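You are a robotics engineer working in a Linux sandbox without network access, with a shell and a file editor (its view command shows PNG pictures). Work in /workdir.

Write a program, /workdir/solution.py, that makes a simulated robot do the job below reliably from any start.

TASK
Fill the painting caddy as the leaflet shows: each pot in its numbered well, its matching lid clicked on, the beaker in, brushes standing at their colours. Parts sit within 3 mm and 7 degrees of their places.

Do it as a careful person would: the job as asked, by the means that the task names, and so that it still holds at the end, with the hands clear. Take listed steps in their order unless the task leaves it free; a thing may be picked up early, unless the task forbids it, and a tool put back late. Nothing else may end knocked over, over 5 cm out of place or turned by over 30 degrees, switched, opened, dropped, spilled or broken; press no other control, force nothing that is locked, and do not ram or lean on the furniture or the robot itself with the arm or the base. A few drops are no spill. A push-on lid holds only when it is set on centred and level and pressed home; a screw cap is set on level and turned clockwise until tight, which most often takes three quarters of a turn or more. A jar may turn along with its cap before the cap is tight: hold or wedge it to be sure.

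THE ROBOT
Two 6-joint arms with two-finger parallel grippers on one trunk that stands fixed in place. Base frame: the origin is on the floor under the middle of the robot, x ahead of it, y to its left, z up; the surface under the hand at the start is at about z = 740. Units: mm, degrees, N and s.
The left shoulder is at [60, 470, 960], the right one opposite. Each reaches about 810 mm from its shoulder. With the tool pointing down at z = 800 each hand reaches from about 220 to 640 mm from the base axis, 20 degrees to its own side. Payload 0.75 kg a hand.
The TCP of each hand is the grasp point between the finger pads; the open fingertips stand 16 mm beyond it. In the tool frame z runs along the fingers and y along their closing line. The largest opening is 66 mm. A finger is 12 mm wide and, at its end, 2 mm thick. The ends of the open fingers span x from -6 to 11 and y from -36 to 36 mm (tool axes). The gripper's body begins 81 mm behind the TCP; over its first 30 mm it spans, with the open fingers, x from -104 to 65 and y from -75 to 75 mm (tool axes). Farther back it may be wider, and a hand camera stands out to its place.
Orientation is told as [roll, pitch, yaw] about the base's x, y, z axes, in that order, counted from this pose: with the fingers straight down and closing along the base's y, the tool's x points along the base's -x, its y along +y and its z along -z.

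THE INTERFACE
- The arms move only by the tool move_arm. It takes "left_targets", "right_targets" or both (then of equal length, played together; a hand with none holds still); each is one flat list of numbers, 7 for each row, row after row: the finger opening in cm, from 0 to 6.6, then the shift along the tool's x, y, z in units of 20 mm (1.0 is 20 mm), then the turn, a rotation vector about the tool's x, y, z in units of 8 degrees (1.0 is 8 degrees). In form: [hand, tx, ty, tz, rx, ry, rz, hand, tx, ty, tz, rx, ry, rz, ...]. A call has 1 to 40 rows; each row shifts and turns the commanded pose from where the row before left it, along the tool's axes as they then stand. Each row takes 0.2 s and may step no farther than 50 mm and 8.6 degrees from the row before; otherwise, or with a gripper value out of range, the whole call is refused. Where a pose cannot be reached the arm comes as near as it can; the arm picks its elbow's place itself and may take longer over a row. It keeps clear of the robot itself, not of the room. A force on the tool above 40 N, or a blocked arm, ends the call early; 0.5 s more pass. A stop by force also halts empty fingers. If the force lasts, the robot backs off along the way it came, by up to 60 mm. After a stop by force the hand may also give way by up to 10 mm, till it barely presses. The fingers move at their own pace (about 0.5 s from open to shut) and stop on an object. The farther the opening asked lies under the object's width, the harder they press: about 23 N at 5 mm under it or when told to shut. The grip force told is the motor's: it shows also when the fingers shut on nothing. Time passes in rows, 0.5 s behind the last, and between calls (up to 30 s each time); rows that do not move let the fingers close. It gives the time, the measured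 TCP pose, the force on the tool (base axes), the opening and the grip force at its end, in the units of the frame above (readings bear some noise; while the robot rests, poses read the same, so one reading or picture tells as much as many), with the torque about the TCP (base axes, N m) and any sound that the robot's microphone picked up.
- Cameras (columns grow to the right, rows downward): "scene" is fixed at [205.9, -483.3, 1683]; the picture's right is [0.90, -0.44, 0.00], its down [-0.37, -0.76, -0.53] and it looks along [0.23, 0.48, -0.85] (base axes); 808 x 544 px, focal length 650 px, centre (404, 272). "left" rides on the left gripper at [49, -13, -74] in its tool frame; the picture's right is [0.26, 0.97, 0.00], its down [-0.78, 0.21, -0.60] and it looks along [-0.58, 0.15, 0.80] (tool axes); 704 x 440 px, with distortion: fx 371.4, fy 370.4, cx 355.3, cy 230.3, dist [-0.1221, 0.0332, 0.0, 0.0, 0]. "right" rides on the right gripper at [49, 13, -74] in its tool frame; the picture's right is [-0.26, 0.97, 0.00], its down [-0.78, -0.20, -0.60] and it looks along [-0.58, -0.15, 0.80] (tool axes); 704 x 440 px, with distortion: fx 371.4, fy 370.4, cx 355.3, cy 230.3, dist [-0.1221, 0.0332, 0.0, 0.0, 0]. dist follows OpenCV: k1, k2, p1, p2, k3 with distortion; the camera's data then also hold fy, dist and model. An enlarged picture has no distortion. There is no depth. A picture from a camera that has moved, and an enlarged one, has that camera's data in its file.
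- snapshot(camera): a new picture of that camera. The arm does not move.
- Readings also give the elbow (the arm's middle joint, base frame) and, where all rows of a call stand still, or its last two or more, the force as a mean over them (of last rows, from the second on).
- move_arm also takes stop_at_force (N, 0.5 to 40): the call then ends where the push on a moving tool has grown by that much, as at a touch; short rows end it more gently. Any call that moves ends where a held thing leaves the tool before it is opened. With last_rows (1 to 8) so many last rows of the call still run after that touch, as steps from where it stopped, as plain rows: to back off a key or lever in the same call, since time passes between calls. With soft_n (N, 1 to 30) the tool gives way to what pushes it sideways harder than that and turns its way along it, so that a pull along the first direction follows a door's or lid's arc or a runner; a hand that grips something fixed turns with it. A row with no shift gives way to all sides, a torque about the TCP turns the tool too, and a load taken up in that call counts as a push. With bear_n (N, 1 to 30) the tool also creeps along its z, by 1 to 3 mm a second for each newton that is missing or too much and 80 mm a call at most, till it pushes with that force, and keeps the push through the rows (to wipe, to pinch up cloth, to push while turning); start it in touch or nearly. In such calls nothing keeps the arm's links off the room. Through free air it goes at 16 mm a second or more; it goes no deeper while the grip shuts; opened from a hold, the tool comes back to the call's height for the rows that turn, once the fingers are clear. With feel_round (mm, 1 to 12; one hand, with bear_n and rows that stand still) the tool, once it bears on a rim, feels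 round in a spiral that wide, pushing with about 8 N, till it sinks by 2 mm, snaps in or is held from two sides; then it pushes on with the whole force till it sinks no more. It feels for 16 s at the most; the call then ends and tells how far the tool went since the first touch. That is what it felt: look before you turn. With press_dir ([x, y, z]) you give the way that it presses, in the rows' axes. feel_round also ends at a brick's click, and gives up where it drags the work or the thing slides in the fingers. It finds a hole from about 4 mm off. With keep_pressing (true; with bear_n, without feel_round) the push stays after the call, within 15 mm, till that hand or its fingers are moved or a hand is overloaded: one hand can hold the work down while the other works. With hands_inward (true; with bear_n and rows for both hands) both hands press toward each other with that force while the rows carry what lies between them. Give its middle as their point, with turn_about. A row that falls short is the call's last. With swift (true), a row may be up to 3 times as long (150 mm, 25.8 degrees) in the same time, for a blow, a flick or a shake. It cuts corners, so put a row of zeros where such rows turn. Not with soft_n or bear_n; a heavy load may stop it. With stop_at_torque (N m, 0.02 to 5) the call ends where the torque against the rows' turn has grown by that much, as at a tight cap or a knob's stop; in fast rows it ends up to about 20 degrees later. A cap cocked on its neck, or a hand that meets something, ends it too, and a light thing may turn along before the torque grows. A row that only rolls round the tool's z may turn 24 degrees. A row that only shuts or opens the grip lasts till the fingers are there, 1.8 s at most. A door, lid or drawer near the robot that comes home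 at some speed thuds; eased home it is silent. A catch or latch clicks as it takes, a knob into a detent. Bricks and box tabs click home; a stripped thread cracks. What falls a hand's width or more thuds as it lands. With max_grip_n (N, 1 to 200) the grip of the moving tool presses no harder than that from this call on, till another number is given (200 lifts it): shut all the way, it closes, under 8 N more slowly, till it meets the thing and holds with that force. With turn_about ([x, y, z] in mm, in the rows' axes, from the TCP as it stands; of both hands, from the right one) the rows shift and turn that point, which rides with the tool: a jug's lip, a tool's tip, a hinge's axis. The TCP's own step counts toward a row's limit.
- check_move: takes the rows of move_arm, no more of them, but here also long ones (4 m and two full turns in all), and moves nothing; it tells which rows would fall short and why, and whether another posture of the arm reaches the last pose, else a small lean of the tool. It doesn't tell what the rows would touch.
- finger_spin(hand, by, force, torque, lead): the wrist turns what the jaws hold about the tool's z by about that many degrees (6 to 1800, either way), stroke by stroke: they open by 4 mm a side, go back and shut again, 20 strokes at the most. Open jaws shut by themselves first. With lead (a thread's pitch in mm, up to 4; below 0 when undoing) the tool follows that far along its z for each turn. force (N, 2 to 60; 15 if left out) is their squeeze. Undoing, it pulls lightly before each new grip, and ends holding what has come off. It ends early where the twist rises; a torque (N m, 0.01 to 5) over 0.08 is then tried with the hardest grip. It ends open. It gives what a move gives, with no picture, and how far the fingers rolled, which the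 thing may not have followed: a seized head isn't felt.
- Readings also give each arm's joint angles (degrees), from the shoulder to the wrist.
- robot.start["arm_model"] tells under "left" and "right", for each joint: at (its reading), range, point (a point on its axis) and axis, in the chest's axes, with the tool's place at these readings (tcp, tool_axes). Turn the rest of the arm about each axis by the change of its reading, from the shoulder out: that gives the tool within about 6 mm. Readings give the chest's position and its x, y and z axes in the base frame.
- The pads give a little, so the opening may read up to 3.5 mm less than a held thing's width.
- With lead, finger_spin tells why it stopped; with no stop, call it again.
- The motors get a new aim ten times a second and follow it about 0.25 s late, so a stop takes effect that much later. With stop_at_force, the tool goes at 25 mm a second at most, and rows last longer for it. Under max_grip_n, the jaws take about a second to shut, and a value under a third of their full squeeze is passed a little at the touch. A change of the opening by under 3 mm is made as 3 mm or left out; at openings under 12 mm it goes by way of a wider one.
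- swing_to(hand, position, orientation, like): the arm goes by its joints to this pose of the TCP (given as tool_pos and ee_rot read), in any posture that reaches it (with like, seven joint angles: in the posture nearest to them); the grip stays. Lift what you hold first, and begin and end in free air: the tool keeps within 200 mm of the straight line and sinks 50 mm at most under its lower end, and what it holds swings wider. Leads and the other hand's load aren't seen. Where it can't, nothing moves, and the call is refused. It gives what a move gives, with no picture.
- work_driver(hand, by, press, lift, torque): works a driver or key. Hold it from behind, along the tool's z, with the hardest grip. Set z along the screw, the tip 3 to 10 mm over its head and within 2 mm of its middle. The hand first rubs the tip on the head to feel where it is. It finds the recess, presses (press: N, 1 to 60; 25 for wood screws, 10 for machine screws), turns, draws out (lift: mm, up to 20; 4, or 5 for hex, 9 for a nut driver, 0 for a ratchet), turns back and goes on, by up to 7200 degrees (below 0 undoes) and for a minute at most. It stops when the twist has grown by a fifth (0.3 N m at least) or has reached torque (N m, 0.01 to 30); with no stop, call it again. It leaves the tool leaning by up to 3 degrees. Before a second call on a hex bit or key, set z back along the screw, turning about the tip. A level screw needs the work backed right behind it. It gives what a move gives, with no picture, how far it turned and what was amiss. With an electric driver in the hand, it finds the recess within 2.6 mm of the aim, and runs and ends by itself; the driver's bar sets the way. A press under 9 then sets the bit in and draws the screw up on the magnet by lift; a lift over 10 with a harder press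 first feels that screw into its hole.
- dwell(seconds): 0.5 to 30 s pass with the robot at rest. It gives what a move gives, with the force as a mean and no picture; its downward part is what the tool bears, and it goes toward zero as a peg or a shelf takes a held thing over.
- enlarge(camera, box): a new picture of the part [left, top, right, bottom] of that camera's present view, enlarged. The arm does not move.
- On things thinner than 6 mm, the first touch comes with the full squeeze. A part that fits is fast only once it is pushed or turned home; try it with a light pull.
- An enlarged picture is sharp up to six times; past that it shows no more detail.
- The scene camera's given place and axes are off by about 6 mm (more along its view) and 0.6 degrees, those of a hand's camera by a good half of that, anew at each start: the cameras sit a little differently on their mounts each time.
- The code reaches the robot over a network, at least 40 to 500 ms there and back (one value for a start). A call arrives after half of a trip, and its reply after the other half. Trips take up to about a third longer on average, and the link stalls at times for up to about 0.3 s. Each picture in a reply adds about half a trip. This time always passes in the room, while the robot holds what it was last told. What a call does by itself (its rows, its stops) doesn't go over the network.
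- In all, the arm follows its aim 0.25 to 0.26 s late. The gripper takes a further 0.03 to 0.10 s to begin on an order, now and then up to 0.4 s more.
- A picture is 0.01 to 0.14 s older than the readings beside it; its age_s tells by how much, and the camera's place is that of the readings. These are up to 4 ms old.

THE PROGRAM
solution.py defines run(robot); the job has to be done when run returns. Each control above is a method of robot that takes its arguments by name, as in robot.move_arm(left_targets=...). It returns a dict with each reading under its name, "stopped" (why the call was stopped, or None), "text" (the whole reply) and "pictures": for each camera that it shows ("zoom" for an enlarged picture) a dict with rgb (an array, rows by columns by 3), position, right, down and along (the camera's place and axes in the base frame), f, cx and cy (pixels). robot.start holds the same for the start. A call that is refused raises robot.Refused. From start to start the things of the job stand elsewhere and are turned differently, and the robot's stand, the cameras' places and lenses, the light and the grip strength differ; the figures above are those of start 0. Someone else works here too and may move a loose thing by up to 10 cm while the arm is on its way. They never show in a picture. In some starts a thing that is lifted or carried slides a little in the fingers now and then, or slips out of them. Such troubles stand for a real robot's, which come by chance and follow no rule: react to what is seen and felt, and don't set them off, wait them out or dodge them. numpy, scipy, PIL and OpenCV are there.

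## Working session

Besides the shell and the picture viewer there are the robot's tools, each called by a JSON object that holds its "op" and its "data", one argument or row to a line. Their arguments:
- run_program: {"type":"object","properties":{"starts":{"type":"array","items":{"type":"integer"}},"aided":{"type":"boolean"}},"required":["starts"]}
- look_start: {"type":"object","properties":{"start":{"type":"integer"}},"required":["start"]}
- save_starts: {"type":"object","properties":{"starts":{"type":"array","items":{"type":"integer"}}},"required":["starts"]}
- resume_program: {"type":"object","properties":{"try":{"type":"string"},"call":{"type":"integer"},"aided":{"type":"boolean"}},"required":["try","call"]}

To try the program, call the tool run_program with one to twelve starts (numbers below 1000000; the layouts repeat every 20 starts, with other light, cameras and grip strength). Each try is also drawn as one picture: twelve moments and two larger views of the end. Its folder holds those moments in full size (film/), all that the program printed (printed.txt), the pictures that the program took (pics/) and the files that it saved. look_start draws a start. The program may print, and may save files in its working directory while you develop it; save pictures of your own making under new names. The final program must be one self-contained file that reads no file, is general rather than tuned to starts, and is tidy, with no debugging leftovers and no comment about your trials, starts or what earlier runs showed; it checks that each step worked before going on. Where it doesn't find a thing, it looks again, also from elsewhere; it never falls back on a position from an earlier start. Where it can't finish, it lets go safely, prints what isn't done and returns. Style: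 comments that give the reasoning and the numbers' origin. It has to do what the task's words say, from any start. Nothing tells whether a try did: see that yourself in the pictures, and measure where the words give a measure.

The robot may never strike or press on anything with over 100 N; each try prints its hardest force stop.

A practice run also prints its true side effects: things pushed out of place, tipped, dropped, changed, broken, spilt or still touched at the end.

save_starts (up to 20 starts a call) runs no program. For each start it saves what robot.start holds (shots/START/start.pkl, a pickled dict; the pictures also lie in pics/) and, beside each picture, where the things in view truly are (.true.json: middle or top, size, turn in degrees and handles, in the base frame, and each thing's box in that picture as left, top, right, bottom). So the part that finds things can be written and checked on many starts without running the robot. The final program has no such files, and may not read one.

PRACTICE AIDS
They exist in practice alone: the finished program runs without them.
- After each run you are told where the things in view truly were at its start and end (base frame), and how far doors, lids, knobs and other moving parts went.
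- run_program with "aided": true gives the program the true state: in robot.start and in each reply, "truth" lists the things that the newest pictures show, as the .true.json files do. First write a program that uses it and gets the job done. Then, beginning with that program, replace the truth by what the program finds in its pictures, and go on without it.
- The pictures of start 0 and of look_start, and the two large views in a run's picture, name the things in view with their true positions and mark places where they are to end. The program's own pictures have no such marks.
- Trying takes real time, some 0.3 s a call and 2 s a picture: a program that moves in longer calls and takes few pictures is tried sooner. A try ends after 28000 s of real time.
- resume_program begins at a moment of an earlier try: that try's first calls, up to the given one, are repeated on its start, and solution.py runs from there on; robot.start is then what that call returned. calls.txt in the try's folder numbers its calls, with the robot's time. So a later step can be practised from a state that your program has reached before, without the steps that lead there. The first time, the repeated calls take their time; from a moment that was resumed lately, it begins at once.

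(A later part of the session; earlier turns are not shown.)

```bash
cd /workdir; ls; ls src dev runs; wc -l src/*.py; cat src/10_geometry.py src/20_arm.py
```

```text
dev
pics
runs
shots
solution.py
src
start0
tmp
dev:
__pycache__
a1.py
a2.py
a3.py
a4.py
a5.py
base.py
build.py
cam.py
e1.py
e2.py
fit0.py
kin.py
mont.py
sol.py
t1.py

runs:
002_start0
003_start0
004_start0
004_start1
004_start4
005_start2
005_start3

src:
10_geometry.py
20_arm.py
30_camera.py
40_caddy.py
  106 src/10_geometry.py
  246 src/20_arm.py
  150 src/30_camera.py
  182 src/40_caddy.py
  684 total
import itertools
import math

import cv2
import numpy as np

cv2.setNumThreads(1)

# ---------------------------------------------------------------- geometry
# Lengths are in mm and angles in degrees throughout.

TABLE = 740.0
UP = np.array([0.0, 0.0, 1.0])
DEG = math.pi / 180


def vec(*values):
    return np.array(values, float)


def norm(v):
    return float(np.linalg.norm(v))


def unit(v):
    return v / (np.linalg.norm(v, axis=-1, keepdims=True) + 1e-12)


def cross(a, b):
    return a[..., [1, 2, 0]] * b[..., [2, 0, 1]] - a[..., [2, 0, 1]] * b[..., [1, 2, 0]]


def turn(v):
    """The rotation matrix of a rotation vector."""
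    return cv2.Rodrigues(np.asarray(v, float) * DEG)[0]


def turn_vector(R):
    return cv2.Rodrigues(np.ascontiguousarray(R))[0].ravel() / DEG


def rz(a):
    c, s = math.cos(a * DEG), math.sin(a * DEG)
    return np.array([[c, -s, 0], [s, c, 0], [0, 0, 1]])


def ry(a):
    c, s = math.cos(a * DEG), math.sin(a * DEG)
    return np.array([[c, 0, s], [0, 1, 0], [-s, 0, c]])


def bearing(v):
    return math.degrees(math.atan2(v[1], v[0]))


def wrap(a):
    return (a + 180) % 360 - 180


def angle_between(a, b):
    return math.degrees(math.atan2(norm(cross(a, b)), float(a @ b)))


def ring(n):
    """n unit vectors round the z axis."""
    a = (np.arange(n) + 0.5) * 2 * math.pi / n
    return np.c_[np.cos(a), np.sin(a), np.zeros(n)]


class Pose:
    """A frame: its origin p and its axes, the columns of R."""

    def __init__(self, p=(0, 0, 0), R=None):
        self.p = np.array(p, float)
        self.R = np.eye(3) if R is None else R

    def __mul__(self, other):
        return Pose(self.out(other.p), self.R @ other.R)

    def out(self, points):
        return np.asarray(points, float) @ self.R.T + self.p

    def into(self, points):
        return (np.asarray(points, float) - self.p) @ self.R

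    def inverse(self):
        return Pose(-self.p @ self.R, self.R.T)

    def nudged(self, x):
        """Shifted by x[:3] and turned about its own origin by x[3:], both along the outer axes."""
        return Pose(self.p + x[:3], turn(x[3:]) @ self.R)

    def minus(self, other):
        return np.r_[self.p - other.p, turn_vector(self.R @ other.R.T)]

    def shifted(self, d):
        return Pose(self.p + d, self.R)

    @property
    def axis(self):
        return self.R[:, 2]


class Trouble(Exception):
    """A step has not worked; the caller may try it afresh."""


# ---------------------------------------------------------------- the arms
# Link lengths and joint ranges are those of robot.start["arm_model"]. Joints are counted as on
# the right arm: waist, shoulder, elbow, forearm roll, wrist pitch, wrist roll.

UPPER_ARM, FOREARM, HAND = vec(60, 0, 300), 300.0, 199.7
JOINT_LOW = vec(-175, -104, 12, -175, -105, -175)     # under 12 the elbow would bend backward
JOINT_HIGH = vec(175, 70, 178, 175, 126, 175)
FINGERS_DOWN = np.diag([-1.0, 1.0, -1.0])
OPEN = 66.0


def camera_mount(sign):
    """The nominal hand camera in the tool frame: columns right, down, along."""
    axes = np.array([[-0.2560 * sign, 0.9667, 0], [-0.7757, -0.2053 * sign, -0.5967],
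                     [-0.5769, -0.1528 * sign, 0.8024]]).T
    u, _, v = np.linalg.svd(axes)
    return Pose((48.7, 12.85 * sign, -73.7), u @ v)


def chain(shoulder, q):
    """The tool's pose at joint angles q, each joint's axis, and a point on each axis."""
    waist = rz(q[0])
    forearm = waist @ ry(q[1] + q[2])
    rolled = forearm @ rz(q[3])
    R = rolled @ ry(q[4]) @ rz(q[5])
    elbow = shoulder + waist @ ry(q[1]) @ UPPER_ARM
    wrist = elbow + FOREARM * forearm[:, 2]
    axes = np.array([UP, waist[:, 1], waist[:, 1], forearm[:, 2], rolled[:, 1], R[:, 2]])
    return Pose(wrist + HAND * R[:, 2], R), axes, np.array([shoulder, shoulder, elbow, wrist, wrist, wrist])


def jacobian(point, axes, pivots):
    """Shift of a point (rows 0-2) and turn (rows 3-5) for one degree of each joint."""
    return np.vstack([cross(axes, point - pivots).T * DEG, axes.T])


class Arm:
    """One arm. Its methods deal in true joint angles and poses: readings plus calibrated offsets."""

    def __init__(self, robot, side):
        self.robot, self.side = robot, side
        self.sign = 1 if side == "right" else -1
        self.shoulder = vec(60, -470 * self.sign, 960)
        self.offsets = np.zeros(6)
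        self.mount = camera_mount(self.sign)
        self.opening = OPEN
        self.slip = np.zeros(6)             # the way each joint last moved
        self.band_gain = np.ones(6)
        self.heard = ""
        self.read(robot.start)
        self.command = self.q_read - self.droop(self.q_read)[0]

    def read(self, reply):
        """Joint angles are told to 0.1 degree only, a millimetre at the hand: the pose refines them."""
        told = np.array(reply[self.side + "_joint angles"], float)[[0, 1, 3, 4, 5, 6]]
        told[[0, 3, 5]] *= self.sign
        roll, pitch, yaw = reply[self.side + "_ee_rot"]
        pose = Pose(reply[self.side + "_tool_pos"], rz(yaw) @ ry(pitch) @ turn((roll, 0, 0)) @ FINGERS_DOWN)
        tool, axes, pivots = chain(self.shoulder, told)
        J = jacobian(tool.p, axes, pivots)
        self.q_read = told + np.linalg.solve(J.T @ J + np.eye(6), J.T @ pose.minus(tool))
        self.width = reply[self.side + "_grip_width"]
        self.force = np.array(reply.get(self.side + "_mean force", reply[self.side + "_wrist_force"]), float)

    @property
    def q(self):
        return self.q_read + self.offsets

    def tool(self, q=None):
        return chain(self.shoulder, self.q if q is None else q)[0]

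    def eye(self, q=None):
        return self.tool(q) * self.mount

    # ---- postures

    def posture(self, point, lean, roll=0.0, grip=(0, 0, 0)):
        """Joint angles that put the tool's point `grip` at `point`, the tool leaning away from the
        shoulder by `lean` and rolled by `roll`; None if that is out of reach."""
        R = ry(180 - lean) @ rz(roll)
        arm = R @ (vec(0, 0, HAND) + grip)
        d = point - self.shoulder
        reach = math.sqrt(max(d[0] ** 2 + d[1] ** 2 - arm[1] ** 2, 1.0))
        out, high = reach - arm[0], d[2] - arm[2]
        span, upper = math.hypot(out, high), norm(UPPER_ARM)
        if out < 60 or not 100 < span < upper + FOREARM:
            return None
        line = math.degrees(math.atan2(out, high))
        upper_angle = line - math.degrees(math.acos((span ** 2 + upper ** 2 - FOREARM ** 2) / (2 * span * upper)))
        fore_angle = line + math.degrees(math.acos((span ** 2 + FOREARM ** 2 - upper ** 2) / (2 * span * FOREARM)))
        shoulder = upper_angle - math.degrees(math.atan2(UPPER_ARM[0], UPPER_ARM[2]))
        return vec(bearing(d) - math.degrees(math.atan2(arm[1], reach)), shoulder, fore_angle - shoulder,
                   0, 180 - lean - fore_angle, roll)

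    def solve(self, q, goal, grip=(0, 0, 0), free=1.0):
        """Joint angles near q that put the point `grip` where it is with the tool at `goal`, and turn
        the tool as there. With a small `free` the turn about the vertical matters little, as for round
        things; that spares the forearm wide swings where the wrist is nearly straight."""
        q, target = q.copy(), goal.out(grip)
        weight = vec(1, 1, 1, 2, 2, 2 * free)
        roll = q[3]
        for _ in range(25):
            tool, axes, pivots = chain(self.shoulder, q)
            point = tool.out(grip)
            J = jacobian(point, axes, pivots) * weight[:, None]
            error = np.r_[target - point, turn_vector(goal.R @ tool.R.T)] * weight
            H, g = J.T @ J + 1e-3 * np.eye(6), J.T @ error
            H[3, 3] += 0.01
            g[3] += 0.01 * (roll - q[3])
            step = np.linalg.solve(H, g)
            q += step * min(1.0, 12 / (abs(step).max() + 1e-9))
            if abs(step).max() < 0.005:
                break
        return q

    def spare(self, q):
        """How many degrees the command for posture q stays inside the joints' ranges."""
        if q is None:
            return -99.0
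        told = q - self.offsets
        return float(min((told - JOINT_LOW).min(), (JOINT_HIGH - told).min(), (q[2] - JOINT_LOW[2]) / 4))

    def line(self, q, shift, grip=(0, 0, 0), step=6.0):
        """Postures along a straight shift of the tool from posture q, the end included."""
        start, n = self.tool(q), max(1, math.ceil(norm(shift) / step))
        path = []
        for i in range(1, n + 1):
            q = self.solve(q, start.shifted(np.asarray(shift, float) * i / n), grip, free=0.3)
            path.append(q)
        return path

    def sweep(self, q0, q1, step=40.0):
        """Postures from q0 to q1, joint by joint, easing in and out so that a load is not jolted."""
        tools = [self.tool(q0 + (q1 - q0) * t) for t in np.linspace(0, 1, 5)]
        moves = np.array([b.minus(a) for a, b in zip(tools, tools[1:])])
        rows = 4 * max(np.linalg.norm(moves[:, :3], axis=1).max() / step,
                       np.linalg.norm(moves[:, 3:], axis=1).max() / 7.5)
        n = math.ceil(rows) + (2 if rows > 1 else 0)
        pace = np.minimum(1, np.minimum(np.arange(1, n + 1), np.arange(n, 0, -1)) / 3)
        return [q0 + (q1 - q0) * t for t in np.cumsum(pace) / pace.sum()] if n else [q1]

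    # ---- driving soft joints

    def droop(self, q):
        """How far each joint sags beyond its command, and half the width of its friction band.
        Both were measured in slow to-and-fro moves; they grow with the links' level reach."""
        upper = norm(UPPER_ARM) * math.sin((q[1] + 11.3) * DEG)
        fore = FOREARM * math.sin((q[1] + q[2]) * DEG)
        hand = HAND * math.sin((q[1] + q[2] + q[4]) * DEG)
        sag = vec(0, 0.0033 * upper + 0.0018 * fore + 0.0009 * hand, 0.0017 * fore + 0.0005 * hand,
                  0, 0.002 * hand, 0)
        band = vec(0.27, 0.27, 0.27, 0.17, 0.15, 0.2) + 0.42 * abs(sag)
        return sag, band * self.band_gain

    def follow(self, path, opening=None, rest=1, learn=True, lead=None):
        """Pass through the postures, a row each. A joint trails its command by its friction band,
        so the command leads by as much in the way the joint is going. `lead` adds to every command."""
        if opening is not None:
            self.opening = opening
        start, last, commands = self.q_read, self.q_read, []
        for q in path:
            q = q - self.offsets
            sag, band = self.droop(q)
            moving = abs(q - last) > 0.025
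            self.slip = np.where(moving, np.sign(q - last), self.slip)
            last = np.where(moving, q, last)
            commands.append(q - sag + band * self.slip + (0 if lead is None else lead))
        before = self.slip.copy()
        stopped = self.send(commands + commands[-1:] * rest)
        if learn and not stopped:
            self.learn(start, before)
        return stopped

    def learn(self, start, slip):
        """Rows are relative, so the command is known only by reckoning. A joint that has just slid lies
        at the edge of its friction band, which tells where its command really is."""
        sag, band = self.droop(self.q_read)
        slid = (self.q_read - start) * slip > 0.08
        miss = self.q_read - sag + band * slip - self.command
        outside = np.sign(miss) * np.maximum(0, abs(self.q_read - sag - self.command) - band - 0.1)
        self.command = self.command + np.where(slid, 0.5 * miss, 0.7 * outside)
        self.band_gain = np.clip(self.band_gain - 0.08 * slid * np.clip(miss * slip / band, -1, 1), 0.5, 1.6)

    def send(self, commands):
        """Play joint commands as rows within the limits of 50 mm and 8.6 degrees; tell why it stopped."""
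        rows, q = [], self.command
        pose = chain(self.shoulder, q)[0]
        for goal in commands:
            goal = np.clip(goal, JOINT_LOW + 0.3, JOINT_HIGH - 0.3)
            move = chain(self.shoulder, goal)[0].minus(pose)
            n = max(1, math.ceil(max(norm(move[:3]) / 47, norm(move[3:]) / 8.2)))
            for i in range(1, n + 1):
                there = chain(self.shoulder, q + (goal - q) * i / n)[0]
                rows.append([self.opening / 10, *(pose.into(there.p) / 20), *(turn_vector(pose.R.T @ there.R) / 8)])
                pose = there
            q = goal
        self.command = q
        for i in range(0, len(rows), 40):
            reply = self.robot.move_arm(**{self.side + "_targets": [float(v) for row in rows[i:i + 40] for v in row]})
            self.read(reply)
            self.heard += " ".join(str(v) for k, v in reply.items() if "sound" in k)
            if reply["stopped"] or "out of reach" in reply["text"]:
                # The robot has set its command back to about where the arm stands.
                self.command = self.q_read - self.droop(self.q_read)[0]
                self.slip = np.zeros(6)
                return reply["stopped"] or "out of reach"
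        return None

    def go(self, q, opening=None, step=40.0):
        return self.follow(self.sweep(self.q, q, step), opening)

    def set_fingers(self, opening):
        """A row that only works the grip lasts till the fingers are there."""
        self.opening = opening
        return self.send([self.command])

    def settle(self, q, grip=(0, 0, 0), within=0.7, tries=6, weight=(1, 1, 1)):
        """Trim the point `grip` to where posture q has it; give what is left of the error."""
        goal = self.tool(q)
        for attempt in range(tries + 1):
            tool, axes, pivots = chain(self.shoulder, self.q)
            error = goal.out(grip) - tool.out(grip)
            tilt = turn_vector(goal.R @ tool.R.T)
            if attempt == tries or (norm(error * weight) < within and norm(tilt[:2]) < 1.2):
                return error
            if norm(tilt[:2]) > 1.0 or norm(error) > 6:
                step = self.solve(self.q, goal, grip, free=0.1) - self.q
            else:
                # The wrist's small joints move in jerks; the three large ones do the fine work.
                J = jacobian(tool.out(grip), axes, pivots)[:3, :3]
                step = np.r_[np.linalg.solve(J.T @ J + 0.3 * np.eye(3), J.T @ error), 0, 0, 0]
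            self.creep(step)

    def creep(self, step):
        """A small step: a joint going on its way needs just that step, one turning back crosses its band."""
        start = self.q_read
        sag, band = self.droop(start)
        way = np.where(abs(step) > 0.025, np.sign(step), 0)
        ahead = (self.command + sag - start) * way
        lead = np.where(way == self.slip, np.clip(ahead, band - 0.1, band + 0.3), band - 0.05)
        command = np.where(way != 0, start + step - sag + lead * way, self.command)
        self.slip = np.where(way != 0, way, self.slip)
        if not self.send([command]):
            self.learn(start, way)
```

```bash
cd /workdir; cat src/30_camera.py src/40_caddy.py
```

```text
# ---------------------------------------------------------------- pictures

def finger_corners(width, side, back):
    """A finger's section `back` mm behind its tip. It is a wedge, as measured in the hand's pictures."""
    x = (-1.0 - 0.352 * back, 8.8 + 0.203 * back)
    y = (width / 2 + 0.096 * back, width / 2 + 2.2 + 0.425 * back)
    return np.array([[a, side * b, 16 - back] for a in x for b in y])


class View:
    """One picture, with the pose of its camera in the base frame."""

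    def __init__(self, picture, pose):
        self.pose = pose
        self.rgb = cv2.GaussianBlur(np.asarray(picture["rgb"], np.float32), (0, 0), 0.8)
        self.size = vec(*self.rgb.shape[1::-1])
        self.focal = vec(picture["f"], picture.get("fy", picture["f"]))
        self.centre = vec(picture["cx"], picture["cy"])
        self.k = np.asarray(picture.get("dist", (0, 0)), float)[:2]
        self.hidden = np.zeros(self.rgb.shape[:2], np.uint8)

    def project(self, points, pose=None):
        c = (pose or self.pose).into(points)
        xy = np.clip(c[..., :2] / np.maximum(c[..., 2:], 1.0), -3, 3)
        r2 = (xy ** 2).sum(-1, keepdims=True)
        return self.centre + self.focal * xy * (1 + self.k[0] * r2 + self.k[1] * r2 ** 2)

    def sample(self, pixels, image=None, outside=None):
        pixels = np.asarray(pixels, np.float32)
        grid = pixels if pixels.ndim == 3 else pixels.reshape(1, -1, 2)
        mode = cv2.BORDER_REPLICATE if outside is None else cv2.BORDER_CONSTANT
        values = cv2.remap(self.rgb if image is None else image, grid, None, cv2.INTER_LINEAR,
                           borderMode=mode, borderValue=outside or 0)
        return values if pixels.ndim == 3 else values[0]

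    def clear(self, pixels):
        """Whether the pixels lie in the picture and are not covered by the hand."""
        return self.sample(pixels, self.hidden, outside=255) == 0

    def hide(self, points, pose=None, margin=3):
        """Cover the hull of some points."""
        hull = cv2.convexHull(np.round(self.project(points, pose)).astype(np.int32))
        cv2.fillConvexPoly(self.hidden, hull, 255)
        cv2.polylines(self.hidden, [hull], True, 255, 2 * margin)

    def hide_fingers(self, mount, width):
        for side in (1, -1):
            for back in range(0, 70, 10):
                self.hide(np.vstack([finger_corners(width, side, b) for b in (back, back + 10)]), mount)
            # From 50 mm behind the tip the finger widens into its root.
            root = [(x, side * (width / 2 + y), z) for x in (-22, 23) for y in (4, 42) for z in (-37, -62)]
            self.hide(np.array(root, float), mount)

    def plan(self, centre, half, step, pose=None):
        """The picture as seen from above on the level plane through `centre`: colours, what is
        visible, and the point at each cell."""
        x, y = (np.arange(-h, h + step / 2, step) for h in half)
        points = centre + np.stack(np.broadcast_arrays(x[:, None], y[None, :], 0.0), -1)
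        pixels = self.project(points, pose)
        ahead = (pose or self.pose).into(points)[..., 2] > 20
        return self.sample(pixels), self.clear(pixels) & ahead, points


def brightness(rgb):
    return rgb @ np.float32([0.3, 0.5, 0.2])


def darker(profiles):
    """Edge strength where the picture darkens along the profiles, as a share of its brightness."""
    light = brightness(profiles)
    return -2 * np.gradient(light, axis=1) / (light.mean(1, keepdims=True) + 12)


def changing(profiles):
    """Edge strength for any change of colour."""
    return 1.3 * np.linalg.norm(np.gradient(profiles, axis=1), axis=2) / (profiles.max(2).mean(1, keepdims=True) + 12)


def find_edges(view, pixels, normals, reach, strength):
    """The best edge within `reach` pixels along each normal: found or not, and its pixel."""
    s = np.arange(-reach - 0.5, reach + 0.75, 0.5)
    along = pixels[:, None] + s[None, :, None] * normals[:, None]
    edge = strength(view.sample(along))
    peak = (edge[:, 1:-1] >= edge[:, :-2]) & (edge[:, 1:-1] >= edge[:, 2:])
    score = edge[:, 1:-1] * peak * view.clear(along)[:, 1:-1] * np.exp(-0.5 * (s[1:-1] / reach) ** 2)
    k, i = score.argmax(1) + 1, np.arange(len(pixels))
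    a, b, c = edge[i, k - 1], edge[i, k], edge[i, k + 1]
    offset = s[k] + 0.25 * np.clip((a - c) / np.minimum(a - 2 * b + c, -1e-6), -2, 2)
    return score.max(1) > 0.02, pixels + offset[:, None] * normals


class Fit:
    """A pose fitted to edges: how many of the model's visible points agree, and the information matrix."""

    def __init__(self, pose, agree, visible, information):
        self.pose, self.agree, self.visible, self.information = pose, agree, visible, information
        self.share = agree / max(visible, 1)


def fit_edges(views, pose, outline, spread, reaches, prior=None):
    """Fit a body's pose to its edges in the views.

    outline(pose, view) gives edge points and tangents in the base frame and the kind of edge to look
    for; seen from the camera, the body's inside is left of the tangent. `spread` is how far the pose is
    expected to be from `prior` (shift and turn along the base axes)."""
    prior, hold = prior or pose, np.diag(1 / np.asarray(spread, float) ** 2)
    agree, visible, information = 0, 0, np.zeros((6, 6))
    for reach in reaches:
        matches, visible = [], 0
        for view in views:
            points, tangents, strength = outline(pose, view)
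            pixels = view.project(points)
            normals = unit(view.project(points + 0.1 * tangents) - pixels)[:, ::-1] * (1, -1)
            shown = view.clear(pixels) & (view.pose.into(points)[:, 2] > 15)
            found, at = find_edges(view, pixels, normals, reach, strength)
            visible += int(shown.sum())
            found &= shown
            matches.append((view, pose.into(points[found]), at[found], normals[found]))
        if sum(len(m[1]) for m in matches) < 8:
            return Fit(pose, 0, visible, np.zeros((6, 6)))
        for _ in range(3):
            misses, slopes = [], []
            for view, body, at, normals in matches:
                points = pose.out(body)
                pixels = view.project(points)
                slope = np.stack([((view.project(points + 0.01 * e) - pixels) * normals).sum(1) * 100
                                  for e in np.eye(3)], 1)
                misses.append(((at - pixels) * normals).sum(1))
                slopes.append(np.c_[slope, cross(points - pose.p, slope) * DEG])
            miss, J = np.concatenate(misses), np.vstack(slopes)
            # Edges are found to about 0.3 pixel, but neighbours share their errors: count each as 1.
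            weight = 1 / (1 + (miss / max(0.5, reach / 4)) ** 2)
            information = (J.T * weight) @ J
            pose = pose.nudged(np.linalg.solve(information + hold, J.T @ (weight * miss) + hold @ prior.minus(pose)))
        agree = int((abs(miss) < 1.0).sum())
    return Fit(pose, agree, visible, information)


def finger_outline(width):
    """The three edges of each finger that stand out against the background, in the tool frame."""
    points, tangents = [], []
    for side in (1, -1):
        tip, mid, far = (finger_corners(width, side, back) for back in (0, 22, 40))
        for a, b, n in ((mid[3], tip[3], 12), (tip[2], tip[0], 6), (tip[0], far[0], 12)):
            points.append(a + np.linspace(0.12, 0.88, n)[:, None] * (b - a))
            tangents.append(np.tile(unit(b - a) * side, (n, 1)))
    points, tangents = np.vstack(points), np.vstack(tangents)
    return lambda pose, view: (pose.out(points), tangents @ pose.R.T, darker)


# ---------------------------------------------------------------- the caddy
# Its frame lies on the table under its middle: x runs from well 1 to well 4, y from the row 5-8 to the
# row 1-4. All sizes were measured in enlarged pictures.

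PLATE = vec(160, 75, 30)                    # half length, half width, height
BLOCK_LOW, BLOCK_HIGH = vec(72, 22, 30), vec(160, 70, 48)
WELLS = [vec(-128 + 56 * i, y, PLATE[2]) for y in (42, -26) for i in range(4)]
BEAKER_WELL = vec(116, -30, PLATE[2])
HOLES = [vec(86 + 30 * i, 52, BLOCK_HIGH[2]) for i in range(3)]
DOTS = [hole - (0, 19, 0) for hole in HOLES]
WELL_RADIUS, BEAKER_WELL_RADIUS, HOLE_RADIUS, DOT_RADIUS = 16.5, 24.5, 4.8, 6.9


def caddy_edges(eye):
    """The caddy's edges as seen from `eye`, in its frame: points, tangents, and which are painted dots."""
    points, tangents, dots = [], [], []

    def circle(centre, radius, chamfer, depth, n):
        # The dark inside begins at the chamfer's lower edge, unless its upper edge hides that.
        out = ring(n)
        upper = centre + (radius + chamfer) * out
        hides = ((eye - upper) * out).sum(1) * depth > (eye - upper)[:, 2] * chamfer
        points.append(np.where(hides[:, None], upper, centre + radius * out - depth * UP))
        tangents.append(cross(UP, out))
        dots.extend([depth == 0] * n)

    def border(corners, z):
        for a, b in zip(corners, corners[1:]):
            a, b = vec(*a, z), vec(*b, z)
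            n = int(norm(b - a) / 5)
            points.append(a + (np.arange(n)[:, None] + 0.5) / n * (b - a))
            tangents.append(np.tile(unit(b - a), (n, 1)))
            dots.extend([False] * n)

    for well in WELLS:
        circle(well, WELL_RADIUS, 0.85, 1.25, 28)
    circle(BEAKER_WELL, BEAKER_WELL_RADIUS, 0.9, 1.25, 40)
    for hole, dot in zip(HOLES, DOTS):
        circle(hole, HOLE_RADIUS, 1.4, 1.4, 12)
        circle(dot, DOT_RADIUS, 0, 0, 14)
    (x, y, z), (x0, y0, _), (x1, y1, z1) = PLATE, BLOCK_LOW, BLOCK_HIGH
    border([(x, y0), (x, -y), (-x, -y), (-x, y), (x0, y)], z)
    border([(x0, y0), (x0, y1), (x1, y1), (x1, y0), (x0, y0)], z1)
    return np.vstack(points), np.vstack(tangents), np.array(dots)


def behind_block(points, eye):
    """Whether the line of sight to each point passes through the brush block."""
    d = eye - points
    d[abs(d) < 1e-6] = 1e-6
    t = np.stack([(BLOCK_LOW + 0.3 - points) / d, (BLOCK_HIGH - (0.3, 0.3, 2.0) - points) / d])
    return np.maximum(t.min(0).max(1), 0) < t.max(0).min(1)


def behind_cylinder(points, eye, foot, radius, height):
    """Whether the line of sight to each point passes through an upright cylinder."""
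    d, c = eye - points, foot - points
    rise = np.maximum(d[:, 2], 1e-3)
    nearest = (c[:, :2] * d[:, :2]).sum(1) / ((d[:, :2] ** 2).sum(1) + 1e-9)
    low, high = np.maximum(c[:, 2] / rise, 0), np.minimum((c[:, 2] + height) / rise, 1)
    t = np.clip(nearest, low, np.maximum(low, high))
    return (high > low) & (np.linalg.norm(t[:, None] * d[:, :2] - c[:, :2], axis=1) < radius)


def caddy_outline(covers=()):
    """The caddy's outline for fit_edges, less what the upright cylinders `covers` hide."""
    def outline(pose, view):
        eye = pose.into(view.pose.p)
        points, tangents, dots = caddy_edges(eye)
        shown = ~behind_block(points, eye)
        points = pose.out(points)
        for foot, radius, height in covers:
            shown &= ~behind_cylinder(points, view.pose.p, foot, radius + 1.5, height + 1)
        dots = dots[shown, None]
        return points[shown], tangents[shown] @ pose.R.T, lambda p: np.where(dots, changing(p), darker(p))
    return outline


def search_caddy(view, near, doubt, covers=()):
    """Find the caddy within 140 mm and 36 degrees of the pose `near`. The camera may be tilted by
    `doubt` degrees more or less than it is thought to be."""
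    step, guesses = 2.5, []
    points, tangents, dots = caddy_edges(vec(0, 0, 1e4))
    flat = ~dots & (points[:, 2] < PLATE[2] + 1)
    points, inward = points[flat], cross(UP, tangents[flat])
    tilts = [(a, b, 0) for a in (-doubt, 0, doubt) for b in (-doubt, 0, doubt)] if doubt else [(0, 0, 0)]
    for tilt, rise in itertools.product(tilts, (-10, 10) if doubt else (0,)):
        eye = view.pose.nudged(vec(0, 0, rise, *tilt))
        rgb, seen, cells = view.plan(near.p + PLATE[2] * UP, (320, 320), step, eye)
        light = cv2.GaussianBlur(np.log(brightness(rgb) + 12), (0, 0), 1.3)
        slope = np.dstack(np.gradient(light))
        slope *= (cv2.erode(seen.astype(np.uint8), np.ones((5, 5))) / (np.linalg.norm(slope, axis=2) + 0.04))[..., None]
        for yaw in bearing(near.R[:, 0]) + np.arange(-36, 37, 4):
            pattern = np.zeros((145, 145, 2), np.float32)
            cell = np.round((points @ rz(yaw).T)[:, :2] / step).astype(int) + 72
            pattern[cell[:, 0], cell[:, 1]] = -(inward @ rz(yaw).T)[:, :2]
            _, best, _, (j, i) = cv2.minMaxLoc(cv2.matchTemplate(slope.astype(np.float32), pattern, cv2.TM_CCORR))
            found = Pose(cells[i + 72, j + 72] - PLATE[2] * UP, rz(yaw))
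            guesses.append((best, view.pose * eye.inverse() * found))
    guesses.sort(key=lambda g: -g[0])
    fits = [fit_edges([view], pose, caddy_outline(covers), (30, 30, 30, 5, 5, 5), (10, 8, 6, 4, 3, 2))
            for _, pose in guesses[:8]]
    return max(fits, key=lambda f: f.agree)


# ---------------------------------------------------------------- self-calibration

class Calibration:
    """The readings are some degrees off, nearly all of it by a fixed offset in each joint and in each
    camera's mount. The caddy is a body of known shape, so every picture of it measures the camera's true
    pose. All such pictures together give the offsets, the mounts and the caddy's place by least squares.

    Unknowns: for each arm 6 joint offsets and 6 for the mount; then x, y, z and turn of the caddy for
    each spell in which it has stood still."""

    # Expected sizes of the offsets, and of the mount's shift and turn (the task's figures).
    ARM_SPREAD = vec(1.5, 1.5, 2, 3, 3, 3, 3, 3, 4, 0.3, 0.3, 0.3)
    # What fixed offsets do not explain of a camera's pose: play and flex.
    POSE_NOISE = vec(0.45, 0.45, 0.45, 0.08, 0.08, 0.08)

    def __init__(self, arms):
        self.arms, self.sights, self.finger_sights = arms, [], []
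        self.x = np.zeros(12 * len(arms))

    @property
    def caddy(self):
        return self.caddy_at(len(self.x) - 4)

    def caddy_at(self, k):
        return Pose(self.x[k:k + 3], rz(self.x[k + 3]))

    def caddy_moved(self, pose):
        self.x = np.r_[self.x, pose.p[:2], TABLE, bearing(pose.R[:, 0])]

    def add_fingers(self, arm, fit):
        """`fit` is the tool's pose as the camera shows it, with the camera at arm.mount."""
        self.finger_sights.append((arm, fit.pose.inverse() * arm.mount, self.as_camera(fit, arm.mount)))
        self.adjust()

    def add_caddy(self, arm, view, fit):
        spread = np.linalg.inv(self.as_camera(fit, view.pose) + 1e-6 * np.eye(6)) + np.diag(self.POSE_NOISE ** 2)
        self.sights.append((arm, arm.q_read, len(self.x) - 4, fit.pose.inverse() * view.pose, np.linalg.inv(spread)))
        self.adjust()

    @staticmethod
    def as_camera(fit, camera):
        """The information on a body's pose, restated for the pose of the camera that sees it."""
        A = np.eye(6)
        A[:3, 3:] = cross(np.eye(3), fit.pose.p - camera.p).T * DEG
        return A.T @ fit.information @ A

    def adjust(self):
        for _ in range(3):
            n, x = len(self.x), self.x
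            spread = np.r_[np.tile(self.ARM_SPREAD, len(self.arms)), np.tile((1e3, 1e3, 0.3, 1e3), n // 4)][:n]
            usual = np.where(spread > 100, x, np.where(np.arange(n) < 12 * len(self.arms), 0, TABLE))
            H, g = np.diag(spread ** -2.0), (usual - x) / spread ** 2

            def add(J, miss, information):
                information = information / (1 + miss @ information @ miss / 25)     # outliers count less
                H[:] += J.T @ information @ J
                g[:] += J.T @ information @ miss

            for arm, mount, information in self.finger_sights:
                k, J = 12 * self.arms.index(arm), np.zeros((6, n))
                J[:, k + 6:k + 12] = np.eye(6)
                add(J, mount.minus(arm.mount), information)
            for arm, q_read, spell, seen, information in self.sights:
                k, J = 12 * self.arms.index(arm), np.zeros((6, n))
                tool, axes, pivots = chain(arm.shoulder, q_read + arm.offsets)
                eye, caddy = tool * arm.mount, self.caddy_at(spell)
                J[:, k:k + 6] = jacobian(eye.p, axes, pivots)
                J[:3, k + 6:k + 9] = J[3:, k + 9:k + 12] = tool.R
                J[:3, spell:spell + 3] = -np.eye(3)
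                J[:, spell + 3] = -np.r_[cross(UP, eye.p - caddy.p) * DEG, UP]
                add(J, (caddy * seen).minus(eye), information)
            self.x = x + np.linalg.solve(H, g)
            for k, arm in enumerate(self.arms):
                arm.offsets = self.x[12 * k:12 * k + 6]
                arm.mount = camera_mount(arm.sign).nudged(self.x[12 * k + 6:12 * k + 12])
```

```bash
cd /workdir/dev; cat base.py build.py mont.py cam.py t1.py
```

```text
import numpy as np, pickle, time, os, cv2
from scipy.spatial.transform import Rotation as Rot
R0=np.diag([-1.,1,-1])
def rv(v): return Rot.from_rotvec(np.radians(v)).as_matrix()
def tov(R): return np.degrees(Rot.from_matrix(R).as_rotvec())
def Rz(a): return rv([0,0,a])
def Ry(a): return rv([0,a,0])
def Rx(a): return rv([a,0,0])
def from_rpy(e): return Rz(e[2])@Ry(e[1])@Rx(e[0])@R0
def to_rpy(R): return Rot.from_matrix(R@R0).as_euler('xyz',degrees=True)
def tool(heading,lean,roll=0): return Rz(heading)@Ry(-lean)@R0@Rz(roll)
SH={'left':np.array([60,470,960.]),'right':np.array([60,-470,960.])}
def heading(side,p): d=np.array(p[:2])-SH[side][:2]; return np.degrees(np.arctan2(d[1],d[0]))
class Rec:
    """records calls and replies"""
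    def __init__(s,robot):
        s.r=robot; s.Refused=robot.Refused; s.start=robot.start; s.f=open('log.pkl','wb'); s.n=0
        s.put('start',{},robot.start)
    def put(s,name,kw,r):
        o=dict(r); 
        o['pictures']={c:{k:(cv2.imencode('.jpg',v[...,::-1],[1,97,cv2.IMWRITE_JPEG_SAMPLING_FACTOR,cv2.IMWRITE_JPEG_SAMPLING_FACTOR_444])[1] if k=='rgb' else v) for k,v in p.items()} for c,p in r.get('pictures',{}).items()}
        pickle.dump((name,kw,o),s.f); s.f.flush()
    def note(s,**kw): pickle.dump(('note',kw,{'pictures':{}}),s.f); s.f.flush()
    def __getattr__(s,name):
        def call(**kw):
            r=getattr(s.r,name)(**kw); s.n+=1; s.put(name,kw,r); return r
        return call
def load(d):
    out=[]
    with open(os.path.join(d,'log.pkl'),'rb') as f:
        while True:
            try: e=pickle.load(f)
            except Exception: break
            out.append(e)
    return out
def img(p): return cv2.imdecode(p['rgb'],1)
class Arm:
    def __init__(s,robot,side):
        s.robot=robot; s.side=side; s.r=robot.start; s.grip=66
        s.p=s.pos()+[4,0,8]; s.R=R0.copy()
    def pos(s): return np.array(s.r[s.side+'_tool_pos'])
    def rot(s): return from_rpy(s.r[s.side+'_ee_rot'])
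    def swing(s,p,R):
        s.r=s.robot.swing_to(hand=s.side,position=[float(x) for x in p],orientation=[float(x) for x in to_rpy(R)]); s.p=np.array(p,float); s.R=R
    def rows(s,p,R=None,step=40,turn=8,grip=None,hold=0):
        if R is None: R=s.R
        if grip is not None: s.grip=grip
        p=np.array(p,float); w=tov(s.R.T@R); d=p-s.p
        n=int(max(1,np.ceil(np.linalg.norm(d)/step),np.ceil(np.linalg.norm(w)/turn))); out=[]
        for i in range(n):
            out+=[s.grip/10,*(s.R.T@d/n/20),*(w/n/8)]; s.R=s.R@rv(w/n)
        s.p=p; s.R=R
        return [float(x) for x in out+[s.grip/10,0,0,0,0,0,0]*hold]
    def send(s,rows,**kw):
        for i in range(0,len(rows),280):
            s.r=s.robot.move_arm(**{s.side+'_targets':rows[i:i+280]},**kw)
            if s.r['stopped']: print('STOP',s.r['stopped']); break
        return s.r
    def go(s,p,R=None,step=40,turn=8,grip=None,hold=1,**kw):
        r=s.send(s.rows(p,R,step,turn,grip,hold),**kw)
        if hasattr(s.robot,'note'): s.robot.note(side=s.side,cp=s.p.copy(),cR=s.R.copy())
        return r
    def snap(s): return s.robot.snapshot(camera=s.side)
import glob
def source(): return ''.join(open(f).read() for f in sorted(glob.glob('/workdir/src/*.py')))
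if __name__=='__main__': open('/workdir/dev/sol.py','w').write(source())
import cv2,numpy as np
def mont(ims,cols,path,scale=1,labels=None):
    ims=[cv2.resize(i,None,fx=scale,fy=scale,interpolation=cv2.INTER_AREA) if scale!=1 else i.copy() for i in ims]
    h=max(i.shape[0] for i in ims); w=max(i.shape[1] for i in ims); rows=-(-len(ims)//cols)
    M=np.zeros((rows*h,cols*w,3),np.uint8)
    for k,i in enumerate(ims):
        cv2.putText(i,str(labels[k] if labels else k),(4,18),0,0.6,(0,255,0),2)
        M[k//cols*h:k//cols*h+i.shape[0],k%cols*w:k%cols*w+i.shape[1]]=i
    cv2.imwrite(path,M)
from base import *
class Cam:
    def __init__(s,p):
        s.R=np.array([p['right'],p['down'],p['along']],float).T; u,_,v=np.linalg.svd(s.R); s.R=u@v
        s.p=np.array(p['position'],float); s.fx=p['f']; s.fy=p.get('fy',p['f']); s.cx=p['cx']; s.cy=p['cy']
        s.k=np.array(p['dist'][:2]) if 'dist' in p else np.zeros(2)
    def proj(s,X):
        c=(np.asarray(X,float)-s.p)@s.R; x=c[...,0]/c[...,2]; y=c[...,1]/c[...,2]; r2=x*x+y*y
        d=1+s.k[0]*r2+s.k[1]*r2*r2
        return np.stack([s.cx+s.fx*x*d,s.cy+s.fy*y*d],-1)
def truth(r):
    t=r['truth']; t=t['things'] if isinstance(t,dict) else t
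    return {x['name']:x for x in t}
def rectify(im,cam,o,ex,ey,w,h,res):
    xs=(np.arange(int(w/res))*res-w/2); ys=-(np.arange(int(h/res))*res-h/2)
    X=o+xs[None,:,None]*ex+ys[:,None,None]*ey
    m=cam.proj(X).astype(np.float32)
    return cv2.remap(im,m[...,0],m[...,1],cv2.INTER_CUBIC)
from sol import *
import base,time
np.set_printoptions(precision=2,suppress=True,linewidth=200)
class Rb: pass
def pic(p): 
    p=dict(p); p['rgb']=base.img(p)[...,::-1]; return p
for run in ('004_start0','004_start1','004_start4'):
    L=base.load('../runs/'+run); rb=Rb(); rb.start=L[0][2]; arms=[Arm(rb,'left'),Arm(rb,'right')]; C=Calibration(arms); seen=set(); mx=0
    for n,k,r in L:
        if 'left_tool_pos' in r:
            for a in arms:
                a.read(r); mx=max(mx,abs(chain(a.shoulder,a.q_read)[0].p-r[a.side+'_tool_pos']).max())
        for a in arms:
            if n=='snapshot' and a.side in r['pictures']:
                t=time.time(); p=pic(r['pictures'][a.side])
                if a.side not in seen:
                    v=View(p,a.mount); f=fit_edges([v],Pose(),finger_outline(a.width),(4,4,4,.2,.2,.2),(40,30,20,10,5,3)); C.add_fingers(a,f); print('fingers',f.agree,f.visible,a.mount.minus(camera_mount(a.sign)))
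                v=View(p,a.eye()); v.hide_fingers(a.mount,a.width)
                if a.side not in seen:
                    f=search_caddy(v,C.caddy if seen else Pose((570,70,740),rz(-90)),4)
                    if not seen: C.caddy_moved(f.pose)
                    seen.add(a.side)
                else: f=fit_edges([v],C.caddy,caddy_outline(),(10,10,10,3,3,3),(14,10,6,4,3,2))
                pre=f.pose.minus(C.caddy)
                if f.share>.6: C.add_caddy(a,v,f)
                print(a.side,f.agree,f.visible,pre,round(time.time()-t,2))
                if run=='004_start0' and a.side=='left': cv2.imwrite('../tmp/a.png',np.where(v.hidden[...,None]>0,v.rgb*.5+[0,0,100],v.rgb)[...,::-1].clip(0,255).astype(np.uint8))
    print(run,mx,C.x[:12],C.x[12:24],C.x[24:],sep='\n')
```

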